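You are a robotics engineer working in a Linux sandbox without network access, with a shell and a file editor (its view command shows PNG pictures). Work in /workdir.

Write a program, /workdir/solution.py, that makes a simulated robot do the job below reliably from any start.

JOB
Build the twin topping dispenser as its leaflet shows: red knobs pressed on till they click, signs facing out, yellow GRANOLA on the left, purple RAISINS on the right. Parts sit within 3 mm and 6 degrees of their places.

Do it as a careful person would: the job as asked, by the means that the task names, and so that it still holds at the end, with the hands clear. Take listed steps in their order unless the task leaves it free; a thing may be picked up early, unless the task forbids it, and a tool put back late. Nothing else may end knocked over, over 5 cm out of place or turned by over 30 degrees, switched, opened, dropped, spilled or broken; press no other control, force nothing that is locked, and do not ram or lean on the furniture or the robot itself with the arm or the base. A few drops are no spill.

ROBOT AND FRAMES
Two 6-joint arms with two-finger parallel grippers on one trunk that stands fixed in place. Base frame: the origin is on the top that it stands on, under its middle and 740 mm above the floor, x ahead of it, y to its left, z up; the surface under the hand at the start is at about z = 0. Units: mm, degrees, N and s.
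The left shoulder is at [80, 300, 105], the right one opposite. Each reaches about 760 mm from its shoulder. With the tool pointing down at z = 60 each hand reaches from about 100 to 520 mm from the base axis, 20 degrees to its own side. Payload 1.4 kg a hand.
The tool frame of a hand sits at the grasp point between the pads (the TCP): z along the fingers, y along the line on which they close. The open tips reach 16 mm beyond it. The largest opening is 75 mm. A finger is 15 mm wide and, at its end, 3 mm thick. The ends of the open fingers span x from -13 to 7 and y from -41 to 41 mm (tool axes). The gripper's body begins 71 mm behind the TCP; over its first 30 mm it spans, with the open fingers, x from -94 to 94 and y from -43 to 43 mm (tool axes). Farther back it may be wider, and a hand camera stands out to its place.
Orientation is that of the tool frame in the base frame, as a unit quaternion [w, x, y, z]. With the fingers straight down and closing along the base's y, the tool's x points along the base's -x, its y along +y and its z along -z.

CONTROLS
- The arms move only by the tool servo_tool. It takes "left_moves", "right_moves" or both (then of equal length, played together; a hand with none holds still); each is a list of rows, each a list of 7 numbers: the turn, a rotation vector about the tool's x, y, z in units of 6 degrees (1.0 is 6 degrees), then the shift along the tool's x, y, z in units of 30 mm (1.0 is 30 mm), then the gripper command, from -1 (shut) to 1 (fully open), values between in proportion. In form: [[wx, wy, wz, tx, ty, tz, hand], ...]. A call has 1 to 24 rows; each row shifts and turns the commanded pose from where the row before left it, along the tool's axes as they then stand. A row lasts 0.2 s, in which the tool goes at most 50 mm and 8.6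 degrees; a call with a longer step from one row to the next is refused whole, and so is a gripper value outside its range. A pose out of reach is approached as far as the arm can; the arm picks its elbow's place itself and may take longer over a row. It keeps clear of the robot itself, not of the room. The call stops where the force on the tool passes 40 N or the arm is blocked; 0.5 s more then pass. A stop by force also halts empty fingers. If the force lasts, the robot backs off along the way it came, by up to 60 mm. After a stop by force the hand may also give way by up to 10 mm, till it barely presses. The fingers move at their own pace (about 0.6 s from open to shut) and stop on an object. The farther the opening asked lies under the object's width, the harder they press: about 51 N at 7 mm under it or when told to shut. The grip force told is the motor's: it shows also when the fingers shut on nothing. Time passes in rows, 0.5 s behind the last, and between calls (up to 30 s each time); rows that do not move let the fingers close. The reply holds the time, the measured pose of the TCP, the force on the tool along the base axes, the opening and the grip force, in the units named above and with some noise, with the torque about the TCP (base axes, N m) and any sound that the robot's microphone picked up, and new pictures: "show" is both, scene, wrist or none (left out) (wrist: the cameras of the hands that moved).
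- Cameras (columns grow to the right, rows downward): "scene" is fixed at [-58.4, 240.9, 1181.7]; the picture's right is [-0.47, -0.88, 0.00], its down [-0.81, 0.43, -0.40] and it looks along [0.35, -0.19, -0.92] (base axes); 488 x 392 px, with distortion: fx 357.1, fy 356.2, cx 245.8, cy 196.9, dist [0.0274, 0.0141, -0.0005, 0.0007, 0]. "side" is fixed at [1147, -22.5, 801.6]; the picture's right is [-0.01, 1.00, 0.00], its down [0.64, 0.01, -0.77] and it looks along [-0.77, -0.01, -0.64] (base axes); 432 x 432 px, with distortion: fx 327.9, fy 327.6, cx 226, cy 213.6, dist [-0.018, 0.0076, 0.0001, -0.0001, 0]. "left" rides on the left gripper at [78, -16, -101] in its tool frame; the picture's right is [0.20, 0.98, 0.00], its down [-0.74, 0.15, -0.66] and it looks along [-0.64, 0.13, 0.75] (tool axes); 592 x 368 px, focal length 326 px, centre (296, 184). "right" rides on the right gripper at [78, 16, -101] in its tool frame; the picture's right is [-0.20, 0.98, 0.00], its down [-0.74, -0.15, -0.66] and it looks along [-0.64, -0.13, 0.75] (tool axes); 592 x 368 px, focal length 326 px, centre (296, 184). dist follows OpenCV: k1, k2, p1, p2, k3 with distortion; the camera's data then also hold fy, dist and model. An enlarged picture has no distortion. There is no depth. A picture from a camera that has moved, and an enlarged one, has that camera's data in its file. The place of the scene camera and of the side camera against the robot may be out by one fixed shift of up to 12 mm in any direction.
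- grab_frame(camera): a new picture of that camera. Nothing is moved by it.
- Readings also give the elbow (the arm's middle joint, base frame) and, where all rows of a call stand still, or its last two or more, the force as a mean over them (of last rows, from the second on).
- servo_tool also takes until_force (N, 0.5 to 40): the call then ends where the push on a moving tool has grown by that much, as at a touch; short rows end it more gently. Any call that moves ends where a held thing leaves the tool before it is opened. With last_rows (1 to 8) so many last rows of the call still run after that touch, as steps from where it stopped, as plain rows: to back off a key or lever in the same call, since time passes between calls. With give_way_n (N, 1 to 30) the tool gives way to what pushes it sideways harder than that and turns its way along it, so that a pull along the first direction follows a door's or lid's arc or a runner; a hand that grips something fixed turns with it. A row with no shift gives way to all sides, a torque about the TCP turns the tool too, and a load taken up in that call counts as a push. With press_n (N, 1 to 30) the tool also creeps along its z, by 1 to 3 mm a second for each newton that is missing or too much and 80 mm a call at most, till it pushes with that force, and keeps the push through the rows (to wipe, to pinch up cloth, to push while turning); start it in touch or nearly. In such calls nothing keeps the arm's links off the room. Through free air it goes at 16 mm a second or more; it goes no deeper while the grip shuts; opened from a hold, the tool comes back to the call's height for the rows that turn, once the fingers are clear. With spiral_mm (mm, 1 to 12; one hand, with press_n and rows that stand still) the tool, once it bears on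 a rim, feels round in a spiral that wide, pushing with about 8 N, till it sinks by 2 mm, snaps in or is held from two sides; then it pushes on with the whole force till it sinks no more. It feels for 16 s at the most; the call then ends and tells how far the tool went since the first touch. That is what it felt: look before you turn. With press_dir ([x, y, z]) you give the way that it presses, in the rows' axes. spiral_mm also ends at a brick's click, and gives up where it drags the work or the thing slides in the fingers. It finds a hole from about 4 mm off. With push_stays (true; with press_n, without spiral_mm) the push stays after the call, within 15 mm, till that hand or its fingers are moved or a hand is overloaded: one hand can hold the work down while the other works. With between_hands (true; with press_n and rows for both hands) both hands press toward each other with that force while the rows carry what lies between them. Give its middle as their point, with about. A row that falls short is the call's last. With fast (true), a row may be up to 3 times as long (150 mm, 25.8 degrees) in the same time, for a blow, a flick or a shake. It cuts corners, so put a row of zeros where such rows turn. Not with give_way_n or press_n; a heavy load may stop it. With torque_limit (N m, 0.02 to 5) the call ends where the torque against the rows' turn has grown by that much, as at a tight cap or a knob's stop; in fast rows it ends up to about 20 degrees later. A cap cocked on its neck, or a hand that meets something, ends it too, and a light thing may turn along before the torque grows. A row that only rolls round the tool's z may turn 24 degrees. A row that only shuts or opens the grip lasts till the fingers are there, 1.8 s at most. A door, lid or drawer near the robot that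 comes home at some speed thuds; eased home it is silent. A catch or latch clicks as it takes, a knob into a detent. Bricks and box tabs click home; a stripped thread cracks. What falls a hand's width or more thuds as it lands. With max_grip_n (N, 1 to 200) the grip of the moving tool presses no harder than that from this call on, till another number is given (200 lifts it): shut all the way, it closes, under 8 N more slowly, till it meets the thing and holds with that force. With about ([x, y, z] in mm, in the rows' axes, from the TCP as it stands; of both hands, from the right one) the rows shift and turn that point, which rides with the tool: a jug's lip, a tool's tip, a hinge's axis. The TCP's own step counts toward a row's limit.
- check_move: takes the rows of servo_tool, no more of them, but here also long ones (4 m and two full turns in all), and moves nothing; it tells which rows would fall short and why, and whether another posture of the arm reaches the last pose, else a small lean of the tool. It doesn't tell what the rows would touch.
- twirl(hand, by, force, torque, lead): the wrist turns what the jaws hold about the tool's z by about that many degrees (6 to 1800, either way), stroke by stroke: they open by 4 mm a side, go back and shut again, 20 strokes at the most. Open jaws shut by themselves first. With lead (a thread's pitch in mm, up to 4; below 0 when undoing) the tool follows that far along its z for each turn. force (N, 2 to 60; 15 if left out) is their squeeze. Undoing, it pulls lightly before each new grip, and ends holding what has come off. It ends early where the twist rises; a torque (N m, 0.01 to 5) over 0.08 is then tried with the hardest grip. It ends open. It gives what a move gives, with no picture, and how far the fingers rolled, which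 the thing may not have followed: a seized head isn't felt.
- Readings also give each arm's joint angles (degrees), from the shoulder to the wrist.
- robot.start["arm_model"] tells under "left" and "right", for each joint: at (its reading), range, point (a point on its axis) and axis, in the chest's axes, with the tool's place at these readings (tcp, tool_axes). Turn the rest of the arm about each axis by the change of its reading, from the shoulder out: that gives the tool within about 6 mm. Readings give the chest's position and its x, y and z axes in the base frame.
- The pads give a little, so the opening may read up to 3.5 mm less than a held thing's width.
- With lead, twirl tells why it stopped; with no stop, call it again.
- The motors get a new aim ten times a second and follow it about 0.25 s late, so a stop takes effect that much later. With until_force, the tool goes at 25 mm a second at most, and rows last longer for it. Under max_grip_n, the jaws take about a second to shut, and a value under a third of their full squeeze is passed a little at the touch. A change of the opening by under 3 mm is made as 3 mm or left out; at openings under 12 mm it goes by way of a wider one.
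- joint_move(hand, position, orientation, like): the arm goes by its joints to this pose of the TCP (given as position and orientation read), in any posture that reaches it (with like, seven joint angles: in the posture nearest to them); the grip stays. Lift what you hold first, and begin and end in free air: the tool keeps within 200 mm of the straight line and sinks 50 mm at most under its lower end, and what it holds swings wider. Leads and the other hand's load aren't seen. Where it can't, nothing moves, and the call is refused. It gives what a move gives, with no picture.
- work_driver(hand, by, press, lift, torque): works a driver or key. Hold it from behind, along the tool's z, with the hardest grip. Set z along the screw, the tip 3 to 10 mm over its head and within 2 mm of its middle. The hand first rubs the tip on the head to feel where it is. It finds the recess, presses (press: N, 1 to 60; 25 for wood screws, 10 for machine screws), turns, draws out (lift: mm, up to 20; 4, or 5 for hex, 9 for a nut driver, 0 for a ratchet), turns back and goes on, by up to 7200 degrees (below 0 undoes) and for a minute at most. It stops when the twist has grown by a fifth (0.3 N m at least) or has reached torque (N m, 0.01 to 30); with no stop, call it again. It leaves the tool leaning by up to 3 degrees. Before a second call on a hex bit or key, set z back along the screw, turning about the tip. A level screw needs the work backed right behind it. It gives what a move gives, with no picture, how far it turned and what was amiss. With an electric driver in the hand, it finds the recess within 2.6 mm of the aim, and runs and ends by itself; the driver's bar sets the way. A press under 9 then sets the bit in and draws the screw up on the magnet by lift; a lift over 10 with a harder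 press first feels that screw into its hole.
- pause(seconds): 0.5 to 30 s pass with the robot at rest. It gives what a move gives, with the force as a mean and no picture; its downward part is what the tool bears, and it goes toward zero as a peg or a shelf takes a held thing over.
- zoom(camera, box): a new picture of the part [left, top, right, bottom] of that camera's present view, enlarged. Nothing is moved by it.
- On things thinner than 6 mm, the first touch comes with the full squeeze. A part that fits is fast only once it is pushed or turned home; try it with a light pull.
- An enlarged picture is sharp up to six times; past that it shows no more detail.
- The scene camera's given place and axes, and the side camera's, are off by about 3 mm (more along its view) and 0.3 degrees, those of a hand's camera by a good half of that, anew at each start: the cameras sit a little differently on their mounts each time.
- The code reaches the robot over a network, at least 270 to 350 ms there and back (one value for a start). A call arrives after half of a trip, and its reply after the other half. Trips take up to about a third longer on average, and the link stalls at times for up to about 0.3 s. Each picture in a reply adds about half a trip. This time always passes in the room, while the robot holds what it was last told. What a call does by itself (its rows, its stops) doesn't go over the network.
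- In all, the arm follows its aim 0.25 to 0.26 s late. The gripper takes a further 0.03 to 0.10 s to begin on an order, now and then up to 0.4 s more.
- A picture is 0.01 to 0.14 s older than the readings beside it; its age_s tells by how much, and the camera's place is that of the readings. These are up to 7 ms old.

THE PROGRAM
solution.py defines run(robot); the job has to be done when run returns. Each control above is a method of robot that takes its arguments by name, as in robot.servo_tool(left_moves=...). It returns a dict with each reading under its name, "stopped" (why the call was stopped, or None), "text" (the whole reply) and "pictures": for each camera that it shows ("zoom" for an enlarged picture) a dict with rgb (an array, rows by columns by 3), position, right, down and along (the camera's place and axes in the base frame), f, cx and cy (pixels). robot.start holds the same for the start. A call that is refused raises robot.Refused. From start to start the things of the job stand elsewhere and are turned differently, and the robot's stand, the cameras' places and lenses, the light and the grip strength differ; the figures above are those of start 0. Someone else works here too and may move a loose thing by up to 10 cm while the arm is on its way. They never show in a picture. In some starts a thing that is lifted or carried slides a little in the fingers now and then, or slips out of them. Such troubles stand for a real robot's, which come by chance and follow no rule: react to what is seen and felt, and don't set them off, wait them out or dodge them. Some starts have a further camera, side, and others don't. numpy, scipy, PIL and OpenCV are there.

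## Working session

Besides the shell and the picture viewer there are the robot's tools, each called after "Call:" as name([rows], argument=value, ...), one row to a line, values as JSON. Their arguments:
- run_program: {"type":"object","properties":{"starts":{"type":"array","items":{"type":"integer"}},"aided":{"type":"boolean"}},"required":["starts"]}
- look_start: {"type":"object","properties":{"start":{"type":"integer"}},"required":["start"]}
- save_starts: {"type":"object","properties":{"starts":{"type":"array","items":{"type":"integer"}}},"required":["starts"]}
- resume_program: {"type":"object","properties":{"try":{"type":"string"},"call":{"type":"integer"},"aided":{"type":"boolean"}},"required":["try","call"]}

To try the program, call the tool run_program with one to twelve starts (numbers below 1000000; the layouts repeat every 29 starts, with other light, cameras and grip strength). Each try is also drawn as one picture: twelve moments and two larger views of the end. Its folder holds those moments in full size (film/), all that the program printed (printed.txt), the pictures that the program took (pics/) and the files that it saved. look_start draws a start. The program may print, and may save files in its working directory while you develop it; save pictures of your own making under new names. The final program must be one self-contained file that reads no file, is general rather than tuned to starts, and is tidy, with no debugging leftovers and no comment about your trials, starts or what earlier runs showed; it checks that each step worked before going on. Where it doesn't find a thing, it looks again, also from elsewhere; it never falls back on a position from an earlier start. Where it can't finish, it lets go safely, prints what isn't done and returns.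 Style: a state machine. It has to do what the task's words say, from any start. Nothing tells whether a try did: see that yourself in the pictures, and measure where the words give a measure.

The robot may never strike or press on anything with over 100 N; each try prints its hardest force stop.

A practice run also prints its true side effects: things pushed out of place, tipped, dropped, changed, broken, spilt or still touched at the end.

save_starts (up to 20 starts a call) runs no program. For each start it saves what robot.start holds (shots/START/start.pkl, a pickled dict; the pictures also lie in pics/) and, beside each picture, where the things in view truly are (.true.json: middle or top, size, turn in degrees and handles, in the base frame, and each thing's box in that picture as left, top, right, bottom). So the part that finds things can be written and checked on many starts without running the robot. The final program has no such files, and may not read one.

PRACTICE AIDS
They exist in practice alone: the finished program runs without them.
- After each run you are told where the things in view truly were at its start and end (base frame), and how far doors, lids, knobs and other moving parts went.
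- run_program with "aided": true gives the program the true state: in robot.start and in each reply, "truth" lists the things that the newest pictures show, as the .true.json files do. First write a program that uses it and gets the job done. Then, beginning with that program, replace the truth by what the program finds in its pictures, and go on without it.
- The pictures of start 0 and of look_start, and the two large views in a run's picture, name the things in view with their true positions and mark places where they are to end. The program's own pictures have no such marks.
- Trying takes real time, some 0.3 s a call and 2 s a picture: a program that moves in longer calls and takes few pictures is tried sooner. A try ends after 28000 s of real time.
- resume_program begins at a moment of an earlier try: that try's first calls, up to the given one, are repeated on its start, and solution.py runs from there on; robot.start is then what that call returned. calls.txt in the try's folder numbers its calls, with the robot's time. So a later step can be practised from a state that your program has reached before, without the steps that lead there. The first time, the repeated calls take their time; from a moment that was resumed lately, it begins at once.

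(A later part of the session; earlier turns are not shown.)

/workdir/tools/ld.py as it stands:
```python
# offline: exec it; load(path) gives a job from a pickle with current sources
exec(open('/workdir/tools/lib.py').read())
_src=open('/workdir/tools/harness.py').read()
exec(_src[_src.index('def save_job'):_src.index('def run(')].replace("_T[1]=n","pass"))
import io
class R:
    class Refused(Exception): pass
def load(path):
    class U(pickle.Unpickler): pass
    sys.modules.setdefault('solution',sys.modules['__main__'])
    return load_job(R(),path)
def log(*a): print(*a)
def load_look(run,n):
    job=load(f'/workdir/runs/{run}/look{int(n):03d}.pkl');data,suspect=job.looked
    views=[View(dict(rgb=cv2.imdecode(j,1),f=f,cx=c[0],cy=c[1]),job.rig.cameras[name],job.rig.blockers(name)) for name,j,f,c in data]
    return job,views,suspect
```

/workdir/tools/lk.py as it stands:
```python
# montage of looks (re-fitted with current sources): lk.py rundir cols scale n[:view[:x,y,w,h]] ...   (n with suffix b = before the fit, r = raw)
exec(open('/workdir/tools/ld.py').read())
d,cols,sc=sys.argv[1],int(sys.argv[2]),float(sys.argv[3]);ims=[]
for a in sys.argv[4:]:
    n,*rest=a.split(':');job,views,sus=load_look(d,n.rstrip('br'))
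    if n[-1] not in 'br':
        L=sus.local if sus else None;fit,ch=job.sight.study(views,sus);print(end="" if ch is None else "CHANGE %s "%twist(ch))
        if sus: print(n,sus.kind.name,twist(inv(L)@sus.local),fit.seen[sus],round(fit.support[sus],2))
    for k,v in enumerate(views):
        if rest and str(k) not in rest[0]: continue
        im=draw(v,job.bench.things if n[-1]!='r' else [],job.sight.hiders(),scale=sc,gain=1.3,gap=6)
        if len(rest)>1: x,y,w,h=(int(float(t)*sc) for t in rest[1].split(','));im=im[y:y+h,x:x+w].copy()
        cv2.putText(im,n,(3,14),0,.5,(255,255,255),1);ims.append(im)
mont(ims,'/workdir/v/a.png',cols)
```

Call:
run_program(starts=[200,201,202,208,206,203,210,211,213,214], aided=true)

```text
start 200: the program ran to its end; ended at 829 s after 375 calls; force stops 0; side effects: none; picture: runs/044_start200/film.png
truly, at the start (base frame, mm): dispenser stand middle [289.0, -61.0, 54.0], turned -89.0 degrees; catch pan middle [297.0, 302.0, 11.0], turned 20.0 degrees; black chute middle [289.0, 135.0, 19.0], turned -58.0 degrees; wheel housing middle [162.0, 145.0, 20.0], turned 72.0 degrees; paddle wheel middle [435.0, 40.0, 21.0], turned -90.0 degrees; clear hopper middle [502.0, 328.0, 53.0], turned -71.0 degrees; granola sign middle [407.0, -49.0, 22.0], turned -96.0 degrees; hopper cover middle [411.0, 140.0, 16.0], turned -83.0 degrees; catch pan middle [362.0, -519.0, 11.0], turned 131.0 degrees; black chute middle [154.0, -216.0, 19.0], turned -117.0 degrees; wheel housing middle [303.0, -314.0, 20.0], turned 149.0 degrees; paddle wheel middle [439.0, -176.0, 21.0], turned -86.0 degrees; clear hopper middle [550.0, -417.0, 53.0], turned -21.0 degrees; raisins sign middle [458.0, -54.0, 22.0], turned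 -96.0 degrees; hopper cover middle [435.0, -265.0, 16.0], turned -90.0 degrees; red knob middle [74.0, 149.0, 15.0], turned -178.0 degrees
truly, at the end (base frame, mm): dispenser stand middle [289.0, -61.0, 54.0], turned -89.0 degrees; catch pan middle [261.0, 6.0, 21.0], turned -89.0 degrees; black chute middle [287.0, 134.0, 19.0], turned -58.0 degrees; wheel housing middle [162.0, 145.0, 20.0], turned 72.0 degrees; paddle wheel middle [462.0, 53.0, 21.0], turned -88.0 degrees; clear hopper middle [502.0, 328.0, 53.0], turned -71.0 degrees; granola sign middle [407.0, -49.0, 22.0], turned -96.0 degrees; hopper cover middle [416.0, 148.0, 16.0], turned -84.0 degrees; catch pan middle [263.0, -127.0, 21.0], turned -89.0 degrees; black chute middle [154.0, -216.0, 19.0], turned -117.0 degrees; wheel housing middle [303.0, -314.0, 20.0], turned 149.0 degrees; paddle wheel middle [439.0, -176.0, 21.0], turned -86.0 degrees; clear hopper middle [550.0, -417.0, 53.0], turned -21.0 degrees; raisins sign middle [458.0, -54.0, 22.0], turned -96.0 degrees; hopper cover middle [435.0, -265.0, 16.0], turned -90.0 degrees; red knob middle [74.0, 149.0, 15.0], turned -178.0 degrees
placed 2 cpu 189 calls 375

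start 201: the program ran to its end; ended at 867 s after 421 calls; force stops 0; side effects: none; picture: runs/044_start201/film.png
truly, at the start (base frame, mm): dispenser stand middle [325.0, -110.0, 54.0], turned -90.0 degrees; catch pan middle [347.0, 117.0, 11.0], turned 126.0 degrees; black chute middle [166.0, -167.0, 19.0], turned -101.0 degrees; wheel housing middle [159.0, 66.0, 20.0], turned 7.0 degrees; paddle wheel middle [478.0, -15.0, 21.0], turned -94.0 degrees; clear hopper middle [492.0, 213.0, 53.0], turned 2.0 degrees; granola sign middle [448.0, -94.0, 22.0], turned -95.0 degrees; hopper cover middle [485.0, 95.0, 16.0], turned -90.0 degrees; catch pan middle [337.0, -470.0, 11.0], turned 4.0 degrees; black chute middle [267.0, -329.0, 19.0], turned -34.0 degrees; wheel housing middle [542.0, -415.0, 20.0], turned 119.0 degrees; paddle wheel middle [486.0, -195.0, 21.0], turned -106.0 degrees; clear hopper middle [504.0, -552.0, 53.0], turned -7.0 degrees; raisins sign middle [500.0, -98.0, 22.0], turned -95.0 degrees; hopper cover middle [417.0, -315.0, 16.0], turned 8.0 degrees; red knob middle [87.0, 92.0, 15.0], turned -177.0 degrees
truly, at the end (base frame, mm): dispenser stand middle [325.0, -110.0, 54.0], turned -90.0 degrees; catch pan middle [297.0, -176.0, 21.0], turned -91.0 degrees; black chute middle [166.0, -167.0, 19.0], turned -101.0 degrees; wheel housing middle [159.0, 66.0, 20.0], turned 7.0 degrees; paddle wheel middle [478.0, -15.0, 21.0], turned -94.0 degrees; clear hopper middle [492.0, 213.0, 53.0], turned 2.0 degrees; granola sign middle [448.0, -94.0, 22.0], turned -95.0 degrees; hopper cover middle [485.0, 95.0, 16.0], turned -90.0 degrees; catch pan middle [298.0, -43.0, 21.0], turned -90.0 degrees;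 black chute middle [267.0, -329.0, 19.0], turned -34.0 degrees; wheel housing middle [542.0, -415.0, 20.0], turned 119.0 degrees; paddle wheel middle [486.0, -195.0, 21.0], turned -106.0 degrees; clear hopper middle [504.0, -552.0, 53.0], turned -7.0 degrees; raisins sign middle [500.0, -98.0, 22.0], turned -95.0 degrees; hopper cover middle [417.0, -315.0, 16.0], turned 8.0 degrees; red knob middle [87.0, 92.0, 15.0], turned -177.0 degrees
placed 2 cpu 191 calls 421

start 202: the program ran to its end; ended at 739 s after 344 calls; force stops 0; side effects: none; picture: runs/044_start202/film.png
truly, at the start (base frame, mm): dispenser stand middle [311.0, -64.0, 54.0], turned -91.0 degrees; catch pan middle [331.0, 307.0, 11.0], turned 94.0 degrees; black chute middle [158.0, 177.0, 19.0], turned -81.0 degrees; wheel housing middle [372.0, 187.0, 20.0], turned 27.0 degrees; paddle wheel middle [463.0, 102.0, 21.0], turned -81.0 degrees; clear hopper middle [646.0, 263.0, 53.0], turned 161.0 degrees; granola sign middle [441.0, -46.0, 22.0], turned -90.0 degrees; hopper cover middle [497.0, 290.0, 16.0], turned -130.0 degrees; catch pan middle [167.0, -427.0, 11.0], turned -54.0 degrees; black chute middle [333.0, -318.0, 19.0], turned 163.0 degrees; wheel housing middle [150.0, -56.0, 20.0], turned -107.0 degrees; paddle wheel middle [459.0, -131.0, 21.0], turned -92.0 degrees; clear hopper middle [478.0, -500.0, 53.0], turned 15.0 degrees; raisins sign middle [493.0, -45.0, 22.0], turned -90.0 degrees; hopper cover middle [485.0, -265.0, 16.0], turned -90.0 degrees; red knob middle [176.0, 87.0, 15.0], turned 175.0 degrees
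truly, at the end (base frame, mm): dispenser stand middle [311.0, -64.0, 54.0], turned -91.0 degrees; catch pan middle [279.0, 12.0, 24.0], turned -91.0 degrees; black chute middle [158.0, 177.0, 19.0], turned -81.0 degrees; wheel housing middle [354.0, 173.0, 20.0], turned 29.0 degrees; paddle wheel middle [463.0, 102.0, 21.0], turned -81.0 degrees; clear hopper middle [646.0, 263.0, 53.0], turned 161.0 degrees; granola sign middle [441.0, -46.0, 22.0], turned -90.0 degrees; hopper cover middle [500.0, 292.0, 16.0], turned -131.0 degrees; catch pan middle [167.0, -427.0, 11.0], turned -54.0 degrees; black chute middle [333.0, -318.0, 19.0], turned 163.0 degrees; wheel housing middle [150.0, -56.0, 20.0], turned -107.0 degrees; paddle wheel middle [459.0, -131.0, 21.0], turned -92.0 degrees; clear hopper middle [478.0, -500.0, 53.0], turned 15.0 degrees; raisins sign middle [493.0, -45.0, 22.0], turned -90.0 degrees; hopper cover middle [485.0, -265.0, 16.0], turned -90.0 degrees; red knob middle [176.0, 87.0, 15.0], turned 175.0 degrees
placed 0 cpu 236 calls 344

start 208: the program ran to its end; ended at 539 s after 232 calls; force stops 0; side effects: none; picture: runs/044_start208/film.png
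truly, at the start (base frame, mm): dispenser stand middle [302.0, -46.0, 54.0], turned -89.0 degrees; catch pan middle [231.0, 361.0, 11.0], turned -84.0 degrees; black chute middle [34.0, 157.0, 19.0], turned -93.0 degrees; wheel housing middle [243.0, 142.0, 20.0], turned 11.0 degrees; paddle wheel middle [458.0, 101.0, 21.0], turned -106.0 degrees; clear hopper middle [559.0, 331.0, 53.0], turned 17.0 degrees; granola sign middle [447.0, 7.0, 22.0], turned -105.0 degrees; hopper cover middle [390.0, 213.0, 16.0], turned -23.0 degrees; catch pan middle [189.0, -403.0, 11.0], turned 99.0 degrees; black chute middle [481.0, -242.0, 19.0], turned 91.0 degrees; wheel housing middle [218.0, -238.0, 20.0], turned -110.0 degrees; paddle wheel middle [480.0, -172.0, 21.0], turned -89.0 degrees; clear hopper middle [435.0, -366.0, 53.0], turned 78.0 degrees; raisins sign middle [497.0, -7.0, 22.0], turned -105.0 degrees; hopper cover middle [620.0, -419.0, 16.0], turned 64.0 degrees; red knob middle [93.0, -5.0, 15.0], turned -3.0 degrees
truly, at the end (base frame, mm): dispenser stand middle [302.0, -46.0, 54.0], turned -89.0 degrees; catch pan middle [167.0, 39.0, 16.0], turned -62.0 degrees; black chute middle [34.0, 157.0, 19.0], turned -93.0 degrees; wheel housing middle [243.0, 142.0, 20.0], turned 11.0 degrees; paddle wheel middle [458.0, 101.0, 21.0], turned -106.0 degrees; clear hopper middle [559.0, 331.0, 53.0], turned 17.0 degrees; granola sign middle [447.0, 7.0, 22.0], turned -105.0 degrees; hopper cover middle [390.0, 213.0, 16.0], turned -23.0 degrees; catch pan middle [177.0, -481.0, 11.0], turned 97.0 degrees; black chute middle [481.0, -242.0, 19.0], turned 91.0 degrees; wheel housing middle [218.0, -238.0, 20.0], turned -110.0 degrees; paddle wheel middle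 [480.0, -172.0, 21.0], turned -89.0 degrees; clear hopper middle [435.0, -366.0, 53.0], turned 78.0 degrees; raisins sign middle [497.0, -7.0, 22.0], turned -105.0 degrees; hopper cover middle [620.0, -419.0, 16.0], turned 64.0 degrees; red knob middle [93.0, -5.0, 15.0], turned -3.0 degrees
placed 0 cpu 129 calls 232

start 206: the program ran to its end; ended at 1114 s after 505 calls; force stops 0; side effects: td tray1 is still touched; picture: runs/044_start206/film.png
truly, at the start (base frame, mm): dispenser stand middle [233.0, 67.0, 54.0], turned -177.0 degrees; catch pan middle [385.0, 440.0, 11.0], turned 174.0 degrees; black chute middle [185.0, 254.0, 19.0], turned 143.0 degrees; wheel housing middle [377.0, 317.0, 20.0], turned -92.0 degrees; paddle wheel middle [466.0, 188.0, 21.0], turned -81.0 degrees; clear hopper middle [555.0, 510.0, 53.0], turned -149.0 degrees; granola sign middle [437.0, 72.0, 22.0], turned -67.0 degrees; hopper cover middle [485.0, 295.0, 16.0], turned -90.0 degrees; catch pan middle [326.0, -196.0, 11.0], turned -105.0 degrees; black chute middle [277.0, -83.0, 19.0], turned 52.0 degrees; wheel housing middle [178.0, -160.0, 20.0], turned -173.0 degrees; paddle wheel middle [482.0, -14.0, 21.0], turned -85.0 degrees; clear hopper middle [455.0, -343.0, 53.0], turned -122.0 degrees; raisins sign middle [484.0, 93.0, 22.0], turned -67.0 degrees; hopper cover middle [485.0, -115.0, 16.0], turned -90.0 degrees; red knob middle [203.0, 373.0, 15.0], turned 22.0 degrees
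truly, at the end (base frame, mm): dispenser stand middle [233.0, 67.0, 54.0], turned -177.0 degrees; catch pan middle [297.0, 98.0, 21.0], turned -177.0 degrees; black chute middle [188.0, 261.0, 19.0], turned 145.0 degrees; wheel housing middle [377.0, 317.0, 20.0], turned -92.0 degrees; paddle wheel middle [466.0, 188.0, 21.0], turned -81.0 degrees; clear hopper middle [555.0, 510.0, 53.0], turned -149.0 degrees; granola sign middle [437.0, 72.0, 22.0], turned -67.0 degrees; hopper cover middle [462.0, 294.0, 16.0], turned -91.0 degrees; catch pan middle [408.0, -161.0, 141.0], turned 178.0 degrees; black chute middle [277.0, -83.0, 19.0], turned 52.0 degrees; wheel housing middle [178.0, -160.0, 20.0], turned -173.0 degrees; paddle wheel middle [482.0, -14.0, 21.0], turned -85.0 degrees; clear hopper middle [455.0, -343.0, 53.0], turned -122.0 degrees; raisins sign middle [484.0, 93.0, 22.0], turned -67.0 degrees; hopper cover middle [485.0, -115.0, 16.0], turned -90.0 degrees; red knob middle [203.0, 373.0, 15.0], turned 22.0 degrees
TIMEUP
placed 1 cpu 236 calls 505

start 203: the program ran to its end; ended at 504 s after 236 calls; force stops 0; side effects: none; picture: runs/044_start203/film.png
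truly, at the start (base frame, mm): dispenser stand middle [334.0, 2.0, 54.0], turned -93.0 degrees; catch pan middle [353.0, 309.0, 11.0], turned -80.0 degrees; black chute middle [279.0, 196.0, 19.0], turned -69.0 degrees; wheel housing middle [104.0, 75.0, 20.0], turned 23.0 degrees; paddle wheel middle [492.0, 72.0, 21.0], turned -90.0 degrees; clear hopper middle [575.0, 398.0, 53.0], turned -156.0 degrees; granola sign middle [458.0, -7.0, 22.0], turned -102.0 degrees; hopper cover middle [485.0, 195.0, 16.0], turned -90.0 degrees; catch pan middle [406.0, -384.0, 11.0], turned -153.0 degrees; black chute middle [239.0, -218.0, 19.0], turned 164.0 degrees; wheel housing middle [323.0, -189.0, 20.0], turned 87.0 degrees; paddle wheel middle [480.0, -104.0, 21.0], turned -87.0 degrees; clear hopper middle [620.0, -384.0, 53.0], turned 120.0 degrees; raisins sign middle [509.0, -19.0, 22.0], turned -102.0 degrees; hopper cover middle [485.0, -215.0, 16.0], turned -90.0 degrees; red knob middle [138.0, 177.0, 15.0], turned 55.0 degrees
truly, at the end (base frame, mm): dispenser stand middle [334.0, 2.0, 54.0], turned -93.0 degrees; catch pan middle [353.0, 309.0, 11.0], turned -80.0 degrees; black chute middle [342.0, 72.0, 104.0], turned -53.0 degrees; wheel housing middle [104.0, 75.0, 20.0], turned 23.0 degrees; paddle wheel middle [492.0, 72.0, 21.0], turned -90.0 degrees; clear hopper middle [575.0, 398.0, 53.0], turned -156.0 degrees; granola sign middle [458.0, -7.0, 22.0], turned -102.0 degrees; hopper cover middle [485.0, 195.0, 16.0], turned -90.0 degrees; catch pan middle [406.0, -384.0, 11.0], turned -153.0 degrees; black chute middle [239.0, -218.0, 19.0], turned 164.0 degrees; wheel housing middle [323.0, -189.0, 20.0], turned 87.0 degrees; paddle wheel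 middle [480.0, -104.0, 21.0], turned -87.0 degrees; clear hopper middle [620.0, -384.0, 53.0], turned 120.0 degrees; raisins sign middle [509.0, -19.0, 22.0], turned -102.0 degrees; hopper cover middle [485.0, -215.0, 16.0], turned -90.0 degrees; red knob middle [138.0, 177.0, 15.0], turned 55.0 degrees
placed 0 cpu 97 calls 236

start 210: the program ran to its end; ended at 915 s after 301 calls; force stops 0; side effects: none; picture: runs/044_start210/film.png
truly, at the start (base frame, mm): dispenser stand middle [267.0, -58.0, 54.0], turned -83.0 degrees; catch pan middle [256.0, 312.0, 11.0], turned -17.0 degrees; black chute middle [144.0, 128.0, 19.0], turned 179.0 degrees; wheel housing middle [33.0, 122.0, 20.0], turned 98.0 degrees; paddle wheel middle [450.0, 14.0, 21.0], turned -109.0 degrees; clear hopper middle [517.0, 269.0, 53.0], turned -74.0 degrees; granola sign middle [403.0, -77.0, 22.0], turned -95.0 degrees; hopper cover middle [334.0, 157.0, 16.0], turned -90.0 degrees; catch pan middle [358.0, -515.0, 11.0], turned -90.0 degrees; black chute middle [2.0, -167.0, 19.0], turned 93.0 degrees; wheel housing middle [203.0, -276.0, 20.0], turned 152.0 degrees; paddle wheel middle [447.0, -166.0, 21.0], turned -91.0 degrees; clear hopper middle [550.0, -401.0, 53.0], turned -112.0 degrees; raisins sign middle [455.0, -82.0, 22.0], turned -95.0 degrees; hopper cover middle [448.0, -260.0, 16.0], turned -90.0 degrees; red knob middle [66.0, -74.0, 15.0], turned 25.0 degrees
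truly, at the end (base frame, mm): dispenser stand middle [267.0, -58.0, 54.0], turned -83.0 degrees; catch pan middle [256.0, 312.0, 11.0], turned -17.0 degrees; black chute middle [260.0, 5.0, 92.0], turned -162.0 degrees; wheel housing middle [33.0, 122.0, 20.0], turned 98.0 degrees; paddle wheel middle [450.0, 14.0, 21.0], turned -109.0 degrees; clear hopper middle [517.0, 269.0, 53.0], turned -74.0 degrees; granola sign middle [403.0, -77.0, 22.0], turned -95.0 degrees; hopper cover middle [334.0, 157.0, 16.0], turned -90.0 degrees; catch pan middle [358.0, -515.0, 11.0], turned -90.0 degrees; black chute middle [274.0, -124.0, 76.0], turned -148.0 degrees; wheel housing middle [203.0, -276.0, 20.0], turned 152.0 degrees; paddle wheel middle [447.0, -166.0, 21.0], turned -91.0 degrees; clear hopper middle [550.0, -401.0, 53.0], turned -112.0 degrees; raisins sign middle [455.0, -82.0, 22.0], turned -95.0 degrees; hopper cover middle [448.0, -260.0, 16.0], turned -90.0 degrees; red knob middle [66.0, -74.0, 15.0], turned 25.0 degrees
placed 0 cpu 454 calls 301

start 211: the program ran to its end; ended at 626 s after 285 calls; force stops 0; side effects: none; picture: runs/044_start211/film.png
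truly, at the start (base frame, mm): dispenser stand middle [344.0, -24.0, 54.0], turned -89.0 degrees; catch pan middle [321.0, 359.0, 11.0], turned 33.0 degrees; black chute middle [201.0, 227.0, 19.0], turned -178.0 degrees; wheel housing middle [334.0, 197.0, 20.0], turned 138.0 degrees; paddle wheel middle [488.0, 110.0, 21.0], turned -83.0 degrees; clear hopper middle [632.0, 378.0, 53.0], turned -164.0 degrees; granola sign middle [459.0, -10.0, 22.0], turned -90.0 degrees; hopper cover middle [476.0, 224.0, 16.0], turned -96.0 degrees; catch pan middle [356.0, -294.0, 11.0], turned -140.0 degrees; black chute middle [188.0, 66.0, 19.0], turned 97.0 degrees; wheel housing middle [547.0, -242.0, 20.0], turned -158.0 degrees; paddle wheel middle [491.0, -139.0, 21.0], turned -92.0 degrees; clear hopper middle [557.0, -445.0, 53.0], turned 13.0 degrees; raisins sign middle [511.0, -10.0, 22.0], turned -90.0 degrees; hopper cover middle [161.0, -160.0, 16.0], turned -141.0 degrees; red knob middle [96.0, 111.0, 15.0], turned 62.0 degrees
truly, at the end (base frame, mm): 
placed 0 cpu 270 calls 285

start 213: the program ran to its end; ended at 1111 s after 446 calls; force stops 0; side effects: none; picture: runs/044_start213/film.png
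truly, at the start (base frame, mm): dispenser stand middle [226.0, -101.0, 54.0], turned -104.0 degrees; catch pan middle [310.0, 204.0, 11.0], turned -82.0 degrees; black chute middle [135.0, 141.0, 19.0], turned -38.0 degrees; wheel housing middle [289.0, 313.0, 20.0], turned 173.0 degrees; paddle wheel middle [451.0, -10.0, 21.0], turned -93.0 degrees; clear hopper middle [522.0, 259.0, 53.0], turned 153.0 degrees; granola sign middle [414.0, -119.0, 22.0], turned -72.0 degrees; hopper cover middle [460.0, 92.0, 16.0], turned 107.0 degrees; catch pan middle [467.0, -521.0, 11.0], turned -52.0 degrees; black chute middle [298.0, -331.0, 19.0], turned 95.0 degrees; wheel housing middle [228.0, -498.0, 20.0], turned 140.0 degrees; paddle wheel middle [412.0, -207.0, 21.0], turned -100.0 degrees; clear hopper middle [626.0, -468.0, 53.0], turned -55.0 degrees; raisins sign middle [463.0, -103.0, 22.0], turned -72.0 degrees; hopper cover middle [409.0, -328.0, 16.0], turned -21.0 degrees; red knob middle [241.0, 82.0, 15.0], turned -86.0 degrees
truly, at the end (base frame, mm): dispenser stand middle [226.0, -101.0, 54.0], turned -104.0 degrees; catch pan middle [310.0, 204.0, 11.0], turned -82.0 degrees; black chute middle [241.0, -37.0, 76.0], turned -37.0 degrees; wheel housing middle [242.0, -38.0, 115.0], turned 76.0 degrees; paddle wheel middle [411.0, -59.0, 21.0], turned -74.0 degrees; clear hopper middle [488.0, 55.0, 48.0], turned -165.0 degrees; granola sign middle [414.0, -121.0, 22.0], turned -73.0 degrees; hopper cover middle [413.0, 16.0, 16.0], turned 95.0 degrees; catch pan middle [467.0, -521.0, 11.0], turned -52.0 degrees; black chute middle [209.0, -165.0, 76.0], turned -175.0 degrees; wheel housing middle [209.0, -166.0, 115.0], turned -104.0 degrees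; paddle wheel middle [412.0, -207.0, 21.0], turned -100.0 degrees; clear hopper middle [237.0, -38.0, 180.0], turned -104.0 degrees; raisins sign middle [466.0, -114.0, 22.0], turned -72.0 degrees; hopper cover middle [409.0, -328.0, 16.0], turned -21.0 degrees; red knob middle [241.0, 82.0, 15.0], turned -86.0 degrees
TIMEUP
placed 5 cpu 358 calls 446

start 214: the program ran to its end; ended at 1102 s after 406 calls; force stops 0; side effects: none; picture: runs/044_start214/film.png
truly, at the start (base frame, mm): dispenser stand middle [258.0, 0.0, 54.0], turned -93.0 degrees; catch pan middle [239.0, 243.0, 11.0], turned 99.0 degrees; black chute middle [180.0, -204.0, 19.0], turned 27.0 degrees; wheel housing middle [405.0, 302.0, 20.0], turned 135.0 degrees; paddle wheel middle [447.0, 49.0, 21.0], turned -85.0 degrees; clear hopper middle [601.0, 254.0, 53.0], turned -86.0 degrees; granola sign middle [379.0, -37.0, 22.0], turned -88.0 degrees; hopper cover middle [440.0, 143.0, 16.0], turned -94.0 degrees; catch pan middle [133.0, -449.0, 11.0], turned 179.0 degrees; black chute middle [365.0, -399.0, 19.0], turned 46.0 degrees; wheel housing middle [277.0, -267.0, 20.0], turned 106.0 degrees; paddle wheel middle [410.0, -143.0, 21.0], turned -108.0 degrees; clear hopper middle [494.0, -451.0, 53.0], turned 30.0 degrees; raisins sign middle [431.0, -36.0, 22.0], turned -88.0 degrees; hopper cover middle [432.0, -269.0, 16.0], turned -82.0 degrees; red knob middle [121.0, -27.0, 15.0], turned 137.0 degrees
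truly, at the end (base frame, mm): dispenser stand middle [258.0, 0.0, 54.0], turned -93.0 degrees; catch pan middle [239.0, 243.0, 11.0], turned 99.0 degrees; black chute middle [255.0, -65.0, 76.0], turned 24.0 degrees; wheel housing middle [262.0, 66.0, 115.0], turned 87.0 degrees; paddle wheel middle [447.0, 49.0, 21.0], turned -85.0 degrees; clear hopper middle [403.0, 104.0, 65.0], turned -61.0 degrees; granola sign middle [379.0, -37.0, 22.0], turned -88.0 degrees; hopper cover middle [439.0, 154.0, 16.0], turned -92.0 degrees; catch pan middle [133.0, -449.0, 11.0], turned 179.0 degrees; black chute middle [261.0, 66.0, 76.0], turned 149.0 degrees; wheel housing middle [256.0, -66.0, 115.0], turned 87.0 degrees; paddle wheel middle [410.0, -143.0, 21.0], turned -108.0 degrees; clear hopper middle [173.0, -201.0, 47.0], turned -150.0 degrees; raisins sign middle [431.0, -36.0, 22.0], turned -88.0 degrees; hopper cover middle [375.0, -299.0, 16.0], turned -83.0 degrees; red knob middle [121.0, -27.0, 15.0], turned 137.0 degrees
TIMEUP
placed 4 cpu 413 calls 406
```

```bash
cd /workdir; for s in 200 201 202 208 206; do echo "--- $s"; awk '/DROP/{f=1} f' runs/044_start$s/log.txt | grep -E "PRINT|RECON|PROPPED|CONVINCES|ADD|CRASH" | cut -c1-170 | sed 's/  */ /g; s/\[ /[/g; s/\.\]/]/g; s/\. / /g' | head -40; done
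```

```text
--- 200
 209.2 c76 PRINT DROP pan carry [409.1 112.6 171.1] stand frame [-170.6 116.7 171.0]
 210.4 c77 PRINT carry: dropped
 227.8 c91 ADD pan [370.3 124.5 10.8] 1.04 
 227.8 c91 ADD cover [78.1 248.3 15.5] 0.88 PHANTOM?
 246.1 c96 PROPPED look11 pan 1.3s 0.47/108 [364 124 20] 0.46/107 [364 124 20] 0.45/100 [364 124 20]
 246.1 c96 RECON pan [364.1 124.1 19.9] yaw 8 tilt 10 flat 36 TRUE [358.0, 122.0, 20.0] yaw 8.0 tilt 12
 246.1 c97 CONVINCES pan True 0.45
 261.8 c101 PRINT confirm: the cover isn't where it was
 274.0 c112 ADD cover [457.7 154.0 15.5] 0.86 PHANTOM?
 291.2 c115 CONVINCES cover False 0.30
 291.2 c115 PRINT confirm: the cover isn't where it was
 302.4 c126 ADD cover [420.8 149.4 15.5] 0.92 
 318.9 c129 CONVINCES cover True 0.73
 378.6 c156 PRINT DROP pan line_up [189.6 6.5 41.5] stand frame [-67.1 -104.6 41.5]
 379.9 c157 PRINT line_up: dropped
 404.7 c173 PROPPED look23 pan 0.3s 0.65/37 [192 3 21] 0.61/34 [192 3 22] 0.75/27 [191 4 19]
 404.7 c173 ADD pan [191.6 3.4 21.2] 0.65 
 427.3 c178 PROPPED look24 pan 1.3s 0.52/131 [192 4 19] 0.52/131 [192 4 19] 0.51/113 [207 4 21]
 427.3 c178 RECON pan [191.7 3.8 18.6] yaw -89 tilt 7 flat 100 TRUE [186.0, 2.0, 18.0] yaw -89.0 tilt 8
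 427.3 c179 CONVINCES pan True 0.55
 551.5 c239 PRINT DROP pan line_up [262.6 -125.5 58.4] stand frame [65.8 -33.6 58.4]
 552.8 c240 PRINT line_up: dropped
 569.4 c254 PROPPED look42 pan 0.4s 0.60/20 [262 -124 27] 0.46/19 [240 -122 91] 0.61/15 [279 -125 18]
 569.4 c254 ADD pan [261.7 -124.4 26.5] 0.60 
 595.2 c260 PROPPED look43 pan 1.8s 0.48/46 [261 -125 21] 0.47/43 [263 -126 19] 0.51/42 [278 -126 20]
 595.2 c260 RECON pan [261.1 -125.1 20.9] yaw -89 tilt 1 flat 17 TRUE [255.0, -127.0, 21.0] yaw -89.0 tilt 0
 595.2 c261 CONVINCES pan True 0.47
 638.0 c281 PRINT pan 1: [0.1 0.0 0.4 -0.7 -0.4 0.8] TRUE [-0.5 -0.5 0.5] yaw 0 tilt 0
 689.9 c307 PRINT DROP pan line_up [231.1 6.7 39.8] stand frame [-66.9 -63.3 39.6]
 691.1 c308 PRINT line_up: dropped
 715.4 c324 PROPPED look56 pan 0.5s 0.65/29 [232 5 20] 0.64/27 [231 5 21] 0.71/18 [232 5 17]
 715.4 c324 ADD pan [231.7 5.3 20.3] 0.65 
 715.4 c324 ADD wheel [466.5 55.2 20.3] 1.22 
 742.3 c329 PROPPED look57 pan 2.7s 0.54/109 [230 5 21] 0.52/109 [230 6 21] 0.53/101 [230 5 21]
 742.3 c329 RECON pan [229.8 5.5 20.8] yaw -90 tilt 3 flat 52 TRUE [225.0, 3.0, 21.0] yaw -90.0 tilt 0
 742.3 c330 CONVINCES pan True 0.60
 827.3 c375 PRINT pan 0: [-0.1 -0.3 -0.4 -1.0 -0.8 -0.3] TRUE [-1.5 -0.2 0.5] yaw 0 tilt 0
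--- 201
 359.4 c151 PRINT DROP pan line_up [284.2 -45.8 41.3] stand frame [-66.2 -35.6 41.3]
 360.7 c152 PRINT line_up: dropped
 384.3 c167 PROPPED look27 pan 0.4s 0.74/20 [300 -47 24] 0.47/19 [272 -58 93] 0.66/16 [299 -47 26]
 384.3 c167 ADD pan [300.1 -46.7 23.5] 0.74 
 407.6 c171 PROPPED look28 pan 1.5s 0.65/63 [283 -45 21] 0.65/63 [283 -45 21] 0.54/42 [300 -46 20]
 407.6 c171 RECON pan [283.0 -45.4 20.8] yaw -90 tilt 1 flat 20 TRUE [289.0, -44.0, 21.0] yaw -90.0 tilt 0
 407.6 c172 CONVINCES pan True 0.66
 433.6 c187 PRINT pan 0: [-0.2 -0.7 -0.6 -0.7 -0.8 -0.7] TRUE [-1 -0.4 0.4] yaw -1 tilt 0
 543.9 c244 PRINT DROP pan carry [228.6 -39.3 69.9] stand frame [-72.5 -90.8 69.8]
 545.2 c245 PRINT carry: dropped
 569.5 c260 PROPPED look47 pan 0.4s 0.66/36 [196 -29 31] 0.68/22 [181 -27 14] 0.36/13 [241 -44 90]
 569.5 c260 ADD pan [195.5 -29.5 31.2] 0.66 
 593.6 c264 PROPPED look48 pan 2.5s 0.49/75 [178 -28 25] 0.43/59 [179 -28 26] 0.58/55 [193 -27 25]
 593.6 c264 RECON pan [178.2 -28.2 24.5] yaw -89 tilt 19 flat 25 TRUE [185.0, -27.0, 26.0] yaw -88.0 tilt 19
 593.6 c265 CONVINCES pan True 0.58
 703.9 c321 PRINT DROP pan line_up [268.7 -177.9 62.3] stand frame [66.1 -50.4 62.2]
 705.2 c322 PRINT line_up: dropped
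 726.3 c337 PROPPED look65 pan 0.4s 0.69/29 [268 -178 21] 0.67/26 [270 -178 23] 0.53/22 [273 -180 85]
 726.3 c337 ADD pan [268.2 -177.7 21.4] 0.69 
 749.9 c342 PROPPED look66 pan 2.7s 0.61/81 [283 -178 20] 0.61/81 [283 -178 20] 0.61/81 [283 -178 20]
 749.9 c342 RECON pan [266.9 -177.9 21.4] yaw -91 tilt 2 flat 80 TRUE [274.0, -176.0, 21.0] yaw -90.0 tilt 0
 749.9 c343 CONVINCES pan True 0.58
 866.3 c421 PRINT pan 1: [0.0 0.3 -0.3 0.2 -0.7 0.1] TRUE [-0 -1.4 0.4] yaw -1 tilt 0
--- 202
 312.5 c130 PRINT DROP pan carry [388.4 199.4 263.2] stand frame [-270.1 67.8 263.1]
 313.8 c131 PRINT carry: dropped
 338.4 c147 ADD pan [522.0 410.2 8.4] 1.30 
 338.4 c147 ADD housing [357.9 167.8 20.0] 1.41 
 338.4 c147 ADD cover [504.2 286.5 15.5] 1.31 
 357.9 c152 PROPPED look23 pan 0.5s 0.32/65 [522 407 16] 0.28/28 [522 407 14] 0.27/26 [522 407 14]
 357.9 c152 RECON pan [521.7 406.9 15.9] yaw 179 tilt 6 flat 23 TRUE [518.0, 411.0, 17.0] yaw 179.0 tilt 6
 357.9 c155 CONVINCES pan False 0.17
 357.9 c155 PRINT confirm: the pan isn't where it was
 373.6 c166 ADD pan [522.0 410.0 8.4] 1.29 
 392.9 c169 CONVINCES housing True 0.76
 396.4 c173 PROPPED look27 pan 0.9s 0.39/84 [522 407 18] 0.38/83 [522 407 17] 0.33/26 [521 391 17]
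 396.4 c173 RECON pan [521.8 406.9 17.5] yaw 179 tilt 5 flat 24 TRUE [518.0, 411.0, 17.0] yaw 179.0 tilt 6
 396.4 c176 CONVINCES pan False 0.20
 396.4 c176 PRINT confirm: the pan isn't where it was
 411.0 c187 ADD pan [522.0 409.9 8.4] 1.29 
 428.6 c192 PROPPED look30 pan 0.9s 0.25/61 [522 407 17] 0.21/43 [522 407 17] 0.17/9 [499 386 20]
 428.6 c192 RECON pan [521.8 407.0 17.5] yaw 179 tilt 5 flat 19 TRUE [518.0, 411.0, 17.0] yaw 179.0 tilt 6
 428.6 c195 CONVINCES pan False 0.17
 428.6 c195 PRINT confirm: the pan isn't where it was
 444.0 c206 ADD pan [522.0 410.0 8.4] 1.30 
 461.3 c211 PROPPED look33 pan 0.7s 0.25/20 [521 390 20] 0.24/6 [513 384 17] 0.19/2 [521 357 23]
 461.3 c211 RECON pan [520.9 389.8 19.8] yaw 177 tilt 161 flat 15 TRUE [518.0, 411.0, 17.0] yaw 179.0 tilt 6
 461.3 c214 CONVINCES pan False 0.14
 461.3 c214 PRINT confirm: the pan isn't where it was
 476.9 c225 ADD pan [522.0 410.1 8.4] 1.29 
 494.6 c230 PROPPED look36 pan 1.2s 0.21/8 [512 383 23] 0.08/-7 [527 400 8] 0.09/-17 [504 384 12]
 494.6 c230 RECON pan [521.9 406.9 8.4] yaw -1 tilt 177 flat 16 TRUE [518.0, 411.0, 17.0] yaw 179.0 tilt 6
 494.6 c233 CONVINCES pan False 0.10
 494.6 c233 PRINT confirm: the pan isn't where it was
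 511.5 c244 ADD pan [522.0 410.1 8.4] 1.30 
 531.1 c249 PROPPED look39 pan 0.8s 0.30/71 [522 407 16] 0.25/63 [522 391 18] 0.17/5 [521 406 14]
 531.1 c249 RECON pan [522.0 406.9 15.5] yaw 179 tilt 7 flat 16 TRUE [518.0, 411.0, 17.0] yaw 179.0 tilt 6
 531.1 c252 CONVINCES pan True 0.22
 658.4 c306 PRINT DROP pan line_up [283.2 7.8 62.8] stand frame [-76.5 -33.7 62.8]
 659.7 c307 PRINT line_up: dropped
 683.4 c322 ADD pan [184.3 -421.9 10.8] 0.77 
 701.3 c326 PROPPED look57 pan 0.0s
 701.3 c326 RECON pan [169.7 -431.1 10.7] yaw -54 tilt 0 flat 40 TRUE [167.0, -427.0, 11.0] yaw -54.0 tilt 0
 701.3 c327 CONVINCES pan False 0.18
--- 208
 275.8 c118 PRINT DROP pan line_up [256.7 10.0 52.9] stand frame [-64.4 -47.4 52.7]
 277.1 c119 PRINT line_up: dropped
 301.1 c135 PROPPED look22 pan 0.6s 0.68/16 [256 11 17] 0.67/14 [276 10 27] 0.57/11 [271 8 20]
 301.1 c135 ADD pan [255.9 10.9 17.3] 0.68 
 328.3 c139 PROPPED look23 pan 2.6s 0.50/53 [256 10 21] 0.51/51 [270 11 23] 0.51/50 [270 11 23]
 328.3 c139 RECON pan [256.1 10.3 20.8] yaw -90 tilt 1 flat 25 TRUE [253.0, 17.0, 21.0] yaw -89.0 tilt 0
 328.3 c140 CONVINCES pan True 0.56
 386.4 c157 PRINT DROP pan carry [194.1 -2.9 113.9] stand frame [-53.4 -110.2 113.6]
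 387.7 c158 PRINT carry: dropped
 410.7 c173 ADD pan [170.4 32.7 8.4] 1.18 
 410.7 c173 ADD knob [170.4 -52.5 14.5] 1.09 
 430.7 c177 PROPPED look28 pan 1.4s 0.57/76 [170 33 14] 0.57/76 [170 33 14] 0.56/74 [170 33 14]
 430.7 c177 RECON pan [170.5 33.3 14.2] yaw -62 tilt 5 flat 24 TRUE [167.0, 39.0, 16.0] yaw -62.0 tilt 5
 430.7 c178 CONVINCES pan True 0.50
 439.0 c181 PRINT confirm: the knob isn't where it was
 451.9 c192 ADD knob [166.8 -54.2 14.5] 1.00 
 471.8 c198 CONVINCES knob False 0.30
 471.8 c198 PRINT confirm: the knob isn't where it was
 487.0 c210 ADD knob [268.3 -732.4 14.5] 0.72 
 499.2 c212 CONVINCES knob False 0.06
 499.2 c212 PRINT confirm: the knob isn't where it was
--- 206
 192.5 c76 PRINT DROP pan line_up [295.4 153.4 40.3] stand frame [-66.1 -96.1 40.3]
 193.7 c77 PRINT line_up: dropped
 216.5 c92 PROPPED look12 pan 0.3s 0.52/24 [278 136 93] 0.58/19 [295 141 14] 0.83/18 [296 135 14]
 216.5 c92 ADD pan [277.5 136.1 92.7] 0.52 PHANTOM?
 242.5 c97 PROPPED look13 pan 1.8s 0.64/76 [293 154 16] 0.70/35 [289 126 17] 0.31/30 [251 136 95]
 242.5 c97 RECON pan [293.3 154.4 15.8] yaw -176 tilt 7 flat 34 TRUE [293.0, 168.0, 18.0] yaw -176.0 tilt 9
 242.5 c98 CONVINCES pan True 0.51
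 314.9 c134 PRINT DROP pan line_up [166.4 95.5 34.3] stand frame [66.1 -45.5 34.3]
 316.2 c135 PRINT line_up: dropped
 339.9 c150 PROPPED look25 pan 0.5s 0.63/18 [165 95 26] 0.60/14 [166 82 20] 0.64/13 [166 95 18]
 339.9 c150 ADD pan [165.2 94.6 26.4] 0.63 
 366.2 c155 PROPPED look26 pan 2.2s 0.51/71 [166 81 20] 0.50/69 [166 81 20] 0.49/68 [166 81 21]
 366.2 c155 RECON pan [166.5 81.0 20.4] yaw 3 tilt 1 flat 33 TRUE [163.0, 110.0, 21.0] yaw -176.0 tilt 0
 366.2 c156 CONVINCES pan True 0.62
 430.4 c176 PRINT grasp: the fingers shut to 0.0 mm
 520.9 c216 PRINT grasp: the fingers shut to 0.0 mm
 588.7 c249 PRINT DROP pan carry [540.6 271.4 320.1] stand frame [-317.6 -200.5 320.0]
 590.0 c250 PRINT carry: dropped
 601.9 c263 ADD pan [521.3 274.6 10.7] 1.15 
 601.9 c263 ADD cover [524.1 771.2 15.5] 0.86 PHANTOM?
 620.8 c267 PROPPED look41 pan 1.8s 0.53/80 [520 274 20] 0.52/79 [520 274 20] 0.52/78 [520 274 20]
 620.8 c267 RECON pan [520.2 273.5 19.8] yaw -179 tilt 13 flat 19 TRUE [518.0, 287.0, 21.0] yaw -178.0 tilt 14
 620.8 c268 CONVINCES pan True 0.49
 632.2 c271 CONVINCES cover False 0.35
 632.2 c271 PRINT confirm: the cover isn't where it was
 641.4 c282 ADD cover [464.8 279.3 15.5] 1.21 
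 657.5 c285 CONVINCES cover True 0.60
 689.8 c299 PRINT DROP pan carry [422.4 -157.8 137.8] stand frame [-175.7 221.1 137.9]
 691.0 c300 PRINT carry: dropped
 707.4 c314 ADD pan [417.8 -193.4 10.8] 1.29 
 726.1 c319 PROPPED look49 pan 2.4s 0.53/152 [416 -192 16] 0.54/84 [417 -192 12] 0.51/78 [417 -192 12]
 726.1 c319 RECON pan [415.6 -192.4 16.1] yaw 92 tilt 8 flat 58 TRUE [413.0, -178.0, 19.0] yaw 92.0 tilt 7
 726.1 c320 CONVINCES pan True 0.61
 870.2 c396 PRINT pan 0: [0.2 0.2 -0.0 0.1 0.8 0.1] TRUE [0.5 -1 0.5] yaw 0 tilt 0
 914.5 c409 PRINT choose: the move stopped: out of reach
 916.6 c411 PRINT back_off: the move stopped: out of reach
 918.8 c413 PRINT back_off: the move stopped: out of reach
 999.1 c449 PRINT grasp: the fingers shut to 0.0 mm
1091.1 c492 PRINT TURNED pan [341.0 -240.1 32.5] [0.0 -21.3]
1091.1 c492 PRINT set_down: the pan is held the other way round
```

```bash
cd /workdir; for s in 203 210 211 213 214; do echo "--- $s"; awk '/DROP/{f=1} f' runs/044_start$s/log.txt | grep -E "PRINT|RECON|PROPPED|CONVINCES|ADD|CRASH" | cut -c1-170 | sed 's/  */ /g; s/\[ /[/g; s/\.\]/]/g; s/\. / /g; s/ c[0-9]* / /' | head -19; done
```

```text
--- 203
 180.8 PRINT DROP chute carry [347.4 88.3 189.0] stand frame [-88.8 2.1 189.0]
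 182.0 PRINT carry: dropped
 206.2 ADD chute [341.2 -146.8 25.4] 1.01 PHANTOM?
 224.5 PROPPED look12 chute 0.7s 0.23/2 [333 -150 31] 0.23/1 [333 -150 31] 0.20/-3 [380 -112 22]
 224.5 RECON chute [333.4 -150.1 31.1] yaw -4 tilt 94 flat -2 TRUE?
 224.5 CONVINCES chute False 0.31
 224.5 PRINT confirm: the chute isn't where it was
 240.7 ADD chute [395.2 251.7 25.4] 0.88 PHANTOM?
 263.6 PROPPED look15 chute 0.6s 0.08/1 [360 271 30] 0.22/-1 [345 265 28] 0.06/-1 [382 260 39]
 263.6 RECON chute [359.7 270.7 29.8] yaw -94 tilt 80 flat 1 TRUE?
 263.6 CONVINCES chute False 0.09
 263.6 PRINT confirm: the chute isn't where it was
 283.3 ADD chute [374.0 248.3 25.4] 0.88 PHANTOM?
 301.5 PROPPED look18 chute 0.7s 0.07/1 [379 276 35] 0.07/1 [372 262 42] 0.07/0 [381 264 47]
 301.5 RECON chute [379.2 276.4 34.8] yaw -26 tilt 71 flat -2 TRUE?
 301.5 CONVINCES chute False 0.07
 301.5 PRINT confirm: the chute isn't where it was
 317.2 ADD chute [395.5 251.7 25.4] 0.91 PHANTOM?
 335.9 PROPPED look21 chute 0.4s 0.07/0 [339 263 39] 0.06/-1 [390 286 31] 0.11/-2 [367 248 45]
--- 210
 259.5 PRINT DROP chute carry [264.3 7.9 160.9] stand frame [-69.6 3.0 161.0]
 260.7 PRINT carry: dropped
 282.6 ADD chute [362.2 732.7 25.4] 0.95 PHANTOM?
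 295.4 PROPPED look14 chute 0.0s
 295.4 RECON chute [366.7 748.4 25.4] yaw -26 tilt 76 flat 9 TRUE?
 295.4 CONVINCES chute False 0.28
 295.4 PRINT confirm: the chute isn't where it was
 304.8 ADD chute [362.7 732.3 25.4] 0.95 PHANTOM?
 320.4 PROPPED look17 chute 0.0s
 320.4 RECON chute [398.2 732.0 25.4] yaw 169 tilt 76 flat 1 TRUE?
 320.4 CONVINCES chute False 0.31
 320.4 PRINT confirm: the chute isn't where it was
 332.4 ADD chute [362.1 732.4 25.4] 0.95 PHANTOM?
 345.3 PROPPED look20 chute 0.0s
 345.3 RECON chute [392.9 751.8 25.4] yaw -163 tilt 76 flat 6 TRUE?
 345.3 CONVINCES chute False 0.33
 345.3 PRINT confirm: the chute isn't where it was
 354.3 ADD chute [361.3 732.1 25.4] 1.00 PHANTOM?
 366.7 PROPPED look23 chute 0.0s
--- 211
 245.6 PRINT DROP chute carry [240.1 18.3 156.3] stand frame [-36.9 -112.4 156.3]
 246.9 PRINT carry: dropped
 270.9 ADD chute [416.4 670.6 25.4] 0.87 PHANTOM?
 284.7 PROPPED look17 chute 0.0s
 284.7 RECON chute [428.3 672.8 25.4] yaw 173 tilt 76 flat -4 TRUE?
 284.7 CONVINCES chute False 0.35
 284.7 PRINT confirm: the chute isn't where it was
 297.1 ADD chute [416.6 670.7 25.4] 0.86 PHANTOM?
 312.2 PROPPED look20 chute 0.0s
 312.2 RECON chute [409.2 703.0 25.4] yaw -88 tilt 76 flat 2 TRUE?
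 312.2 CONVINCES chute False 0.28
 312.2 PRINT confirm: the chute isn't where it was
 325.1 ADD chute [416.6 670.5 25.4] 0.95 PHANTOM?
 338.8 PROPPED look23 chute 0.0s
 338.8 RECON chute [425.2 679.7 25.4] yaw 168 tilt 76 flat 1 TRUE?
 338.8 CONVINCES chute True 0.37
 402.8 PRINT DROP chute carry [307.0 230.6 131.6] stand frame [-248.6 -41.2 131.6]
 404.7 PRINT carry: dropped
 425.4 ADD chute [200.1 227.8 19.0] 1.32 PHANTOM?
--- 213
 477.3 PRINT DROP cover carry [464.8 9.4 132.7] stand frame [-171.9 210.1 133.0]
 478.6 PRINT carry: dropped
 497.8 ADD wheel [408.1 -55.3 20.3] 1.24 
 497.8 ADD cover [419.4 13.3 15.5] 1.30 
 517.7 CONVINCES wheel True 0.53
 521.2 PROPPED look49 cover 0.7s 0.73/47 [419 13 15] 0.72/47 [419 13 16] 0.72/46 [419 13 15]
 521.2 RECON cover [419.2 13.2 15.5] yaw 1 tilt 0 flat 47 TRUE [426.0, 17.0, 16.0] yaw 90.0 tilt 0
 521.2 CONVINCES cover True 0.72
 637.3 PRINT DROP hopper line_up [232.8 -41.7 192.0] stand frame [-65.2 -2.7 192.0]
 638.6 PRINT line_up: dropped
 660.8 PROPPED look64 hopper 2.3s 0.45/120 [233 -46 178] 0.40/83 [231 -29 140] 0.37/76 [507 218 110]
 660.8 ADD hopper [232.9 -45.7 177.6] 0.45 
 703.4 PROPPED look65 hopper 5.6s 0.39/337 [231 -43 183] 0.39/336 [231 -43 183] 0.39/336 [231 -43 183]
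 703.4 RECON hopper [230.2 -40.9 177.6] yaw -104 tilt 0 flat 284 TRUE [237.0, -38.0, 180.0] yaw -104.0 tilt 0
 703.4 CONVINCES hopper True 0.30
 732.3 PRINT hopper 0: [0.1 -0.0 0.3 0.7 -0.6 -0.1] TRUE [2.2 -0.7 -0.6] yaw 0 tilt 0
 827.4 PRINT DROP hopper carry [436.3 -23.9 261.7] stand frame [-133.0 190.0 262.0]
 828.6 PRINT carry: dropped
 852.6 ADD wheel [404.3 -64.0 20.3] 1.29 
--- 214
 465.0 PRINT DROP hopper carry [448.7 160.6 203.5] stand frame [-167.0 197.7 204.0]
 466.3 PRINT carry: dropped
 487.9 ADD cover [424.5 157.1 15.5] 0.93 
 487.9 PROPPED look44 hopper 2.0s 0.44/33 [750 73 66] 0.21/22 [237 -65 172] 0.45/22 [695 72 130]
 487.9 ADD hopper [750.0 73.0 65.8] 0.44 PHANTOM?
 535.7 CONVINCES cover True 0.44
 546.0 PROPPED look46 hopper 1.3s 0.08/5 [724 66 71] 0.07/1 [699 73 135] 0.06/-1 [733 65 63]
 546.0 RECON hopper [724.1 65.6 70.8] yaw 176 tilt 163 flat 2 TRUE?
 546.0 CONVINCES hopper False 0.07
 546.0 PRINT confirm: the hopper isn't where it was
 583.0 PROPPED look49 hopper 2.3s 0.27/26 [446 -404 127] 0.26/22 [356 105 144] 0.26/20 [243 67 176]
 583.0 ADD hopper [445.7 -403.5 127.1] 0.27 PHANTOM?
 625.5 PROPPED look50 hopper 9.5s 0.06/-214 [428 -483 134] 0.12/-257 [453 -413 157] 0.11/-274 [429 -420 107]
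 625.5 RECON hopper [447.3 -397.2 127.5] yaw 123 tilt 4 flat -128 TRUE?
 625.5 PRINT TURNED hopper [446.1 -402.8 127.1] [0.0 -10.0 -25.8 -13.3]
 625.5 CONVINCES hopper False 0.05
 625.5 PRINT confirm: the hopper isn't where it was
 655.2 PROPPED look53 hopper 1.9s 0.26/20 [356 101 142] 0.25/20 [238 75 175] 0.45/19 [742 65 65]
 655.2 ADD hopper [355.6 100.8 141.7] 0.26 PHANTOM?
```

```bash
cd /workdir; python tools/lk.py 044_start202 3 0.8 23r 57r:0 24:0 58:0
```

```text
24 pan [ 0.05 -0.2  -1.91  0.92  1.14 -0.1 ] 72 0.26
58 pan [ 0.01  0.    1.19 -1.09  0.13 -0.01] 96 0.55
```

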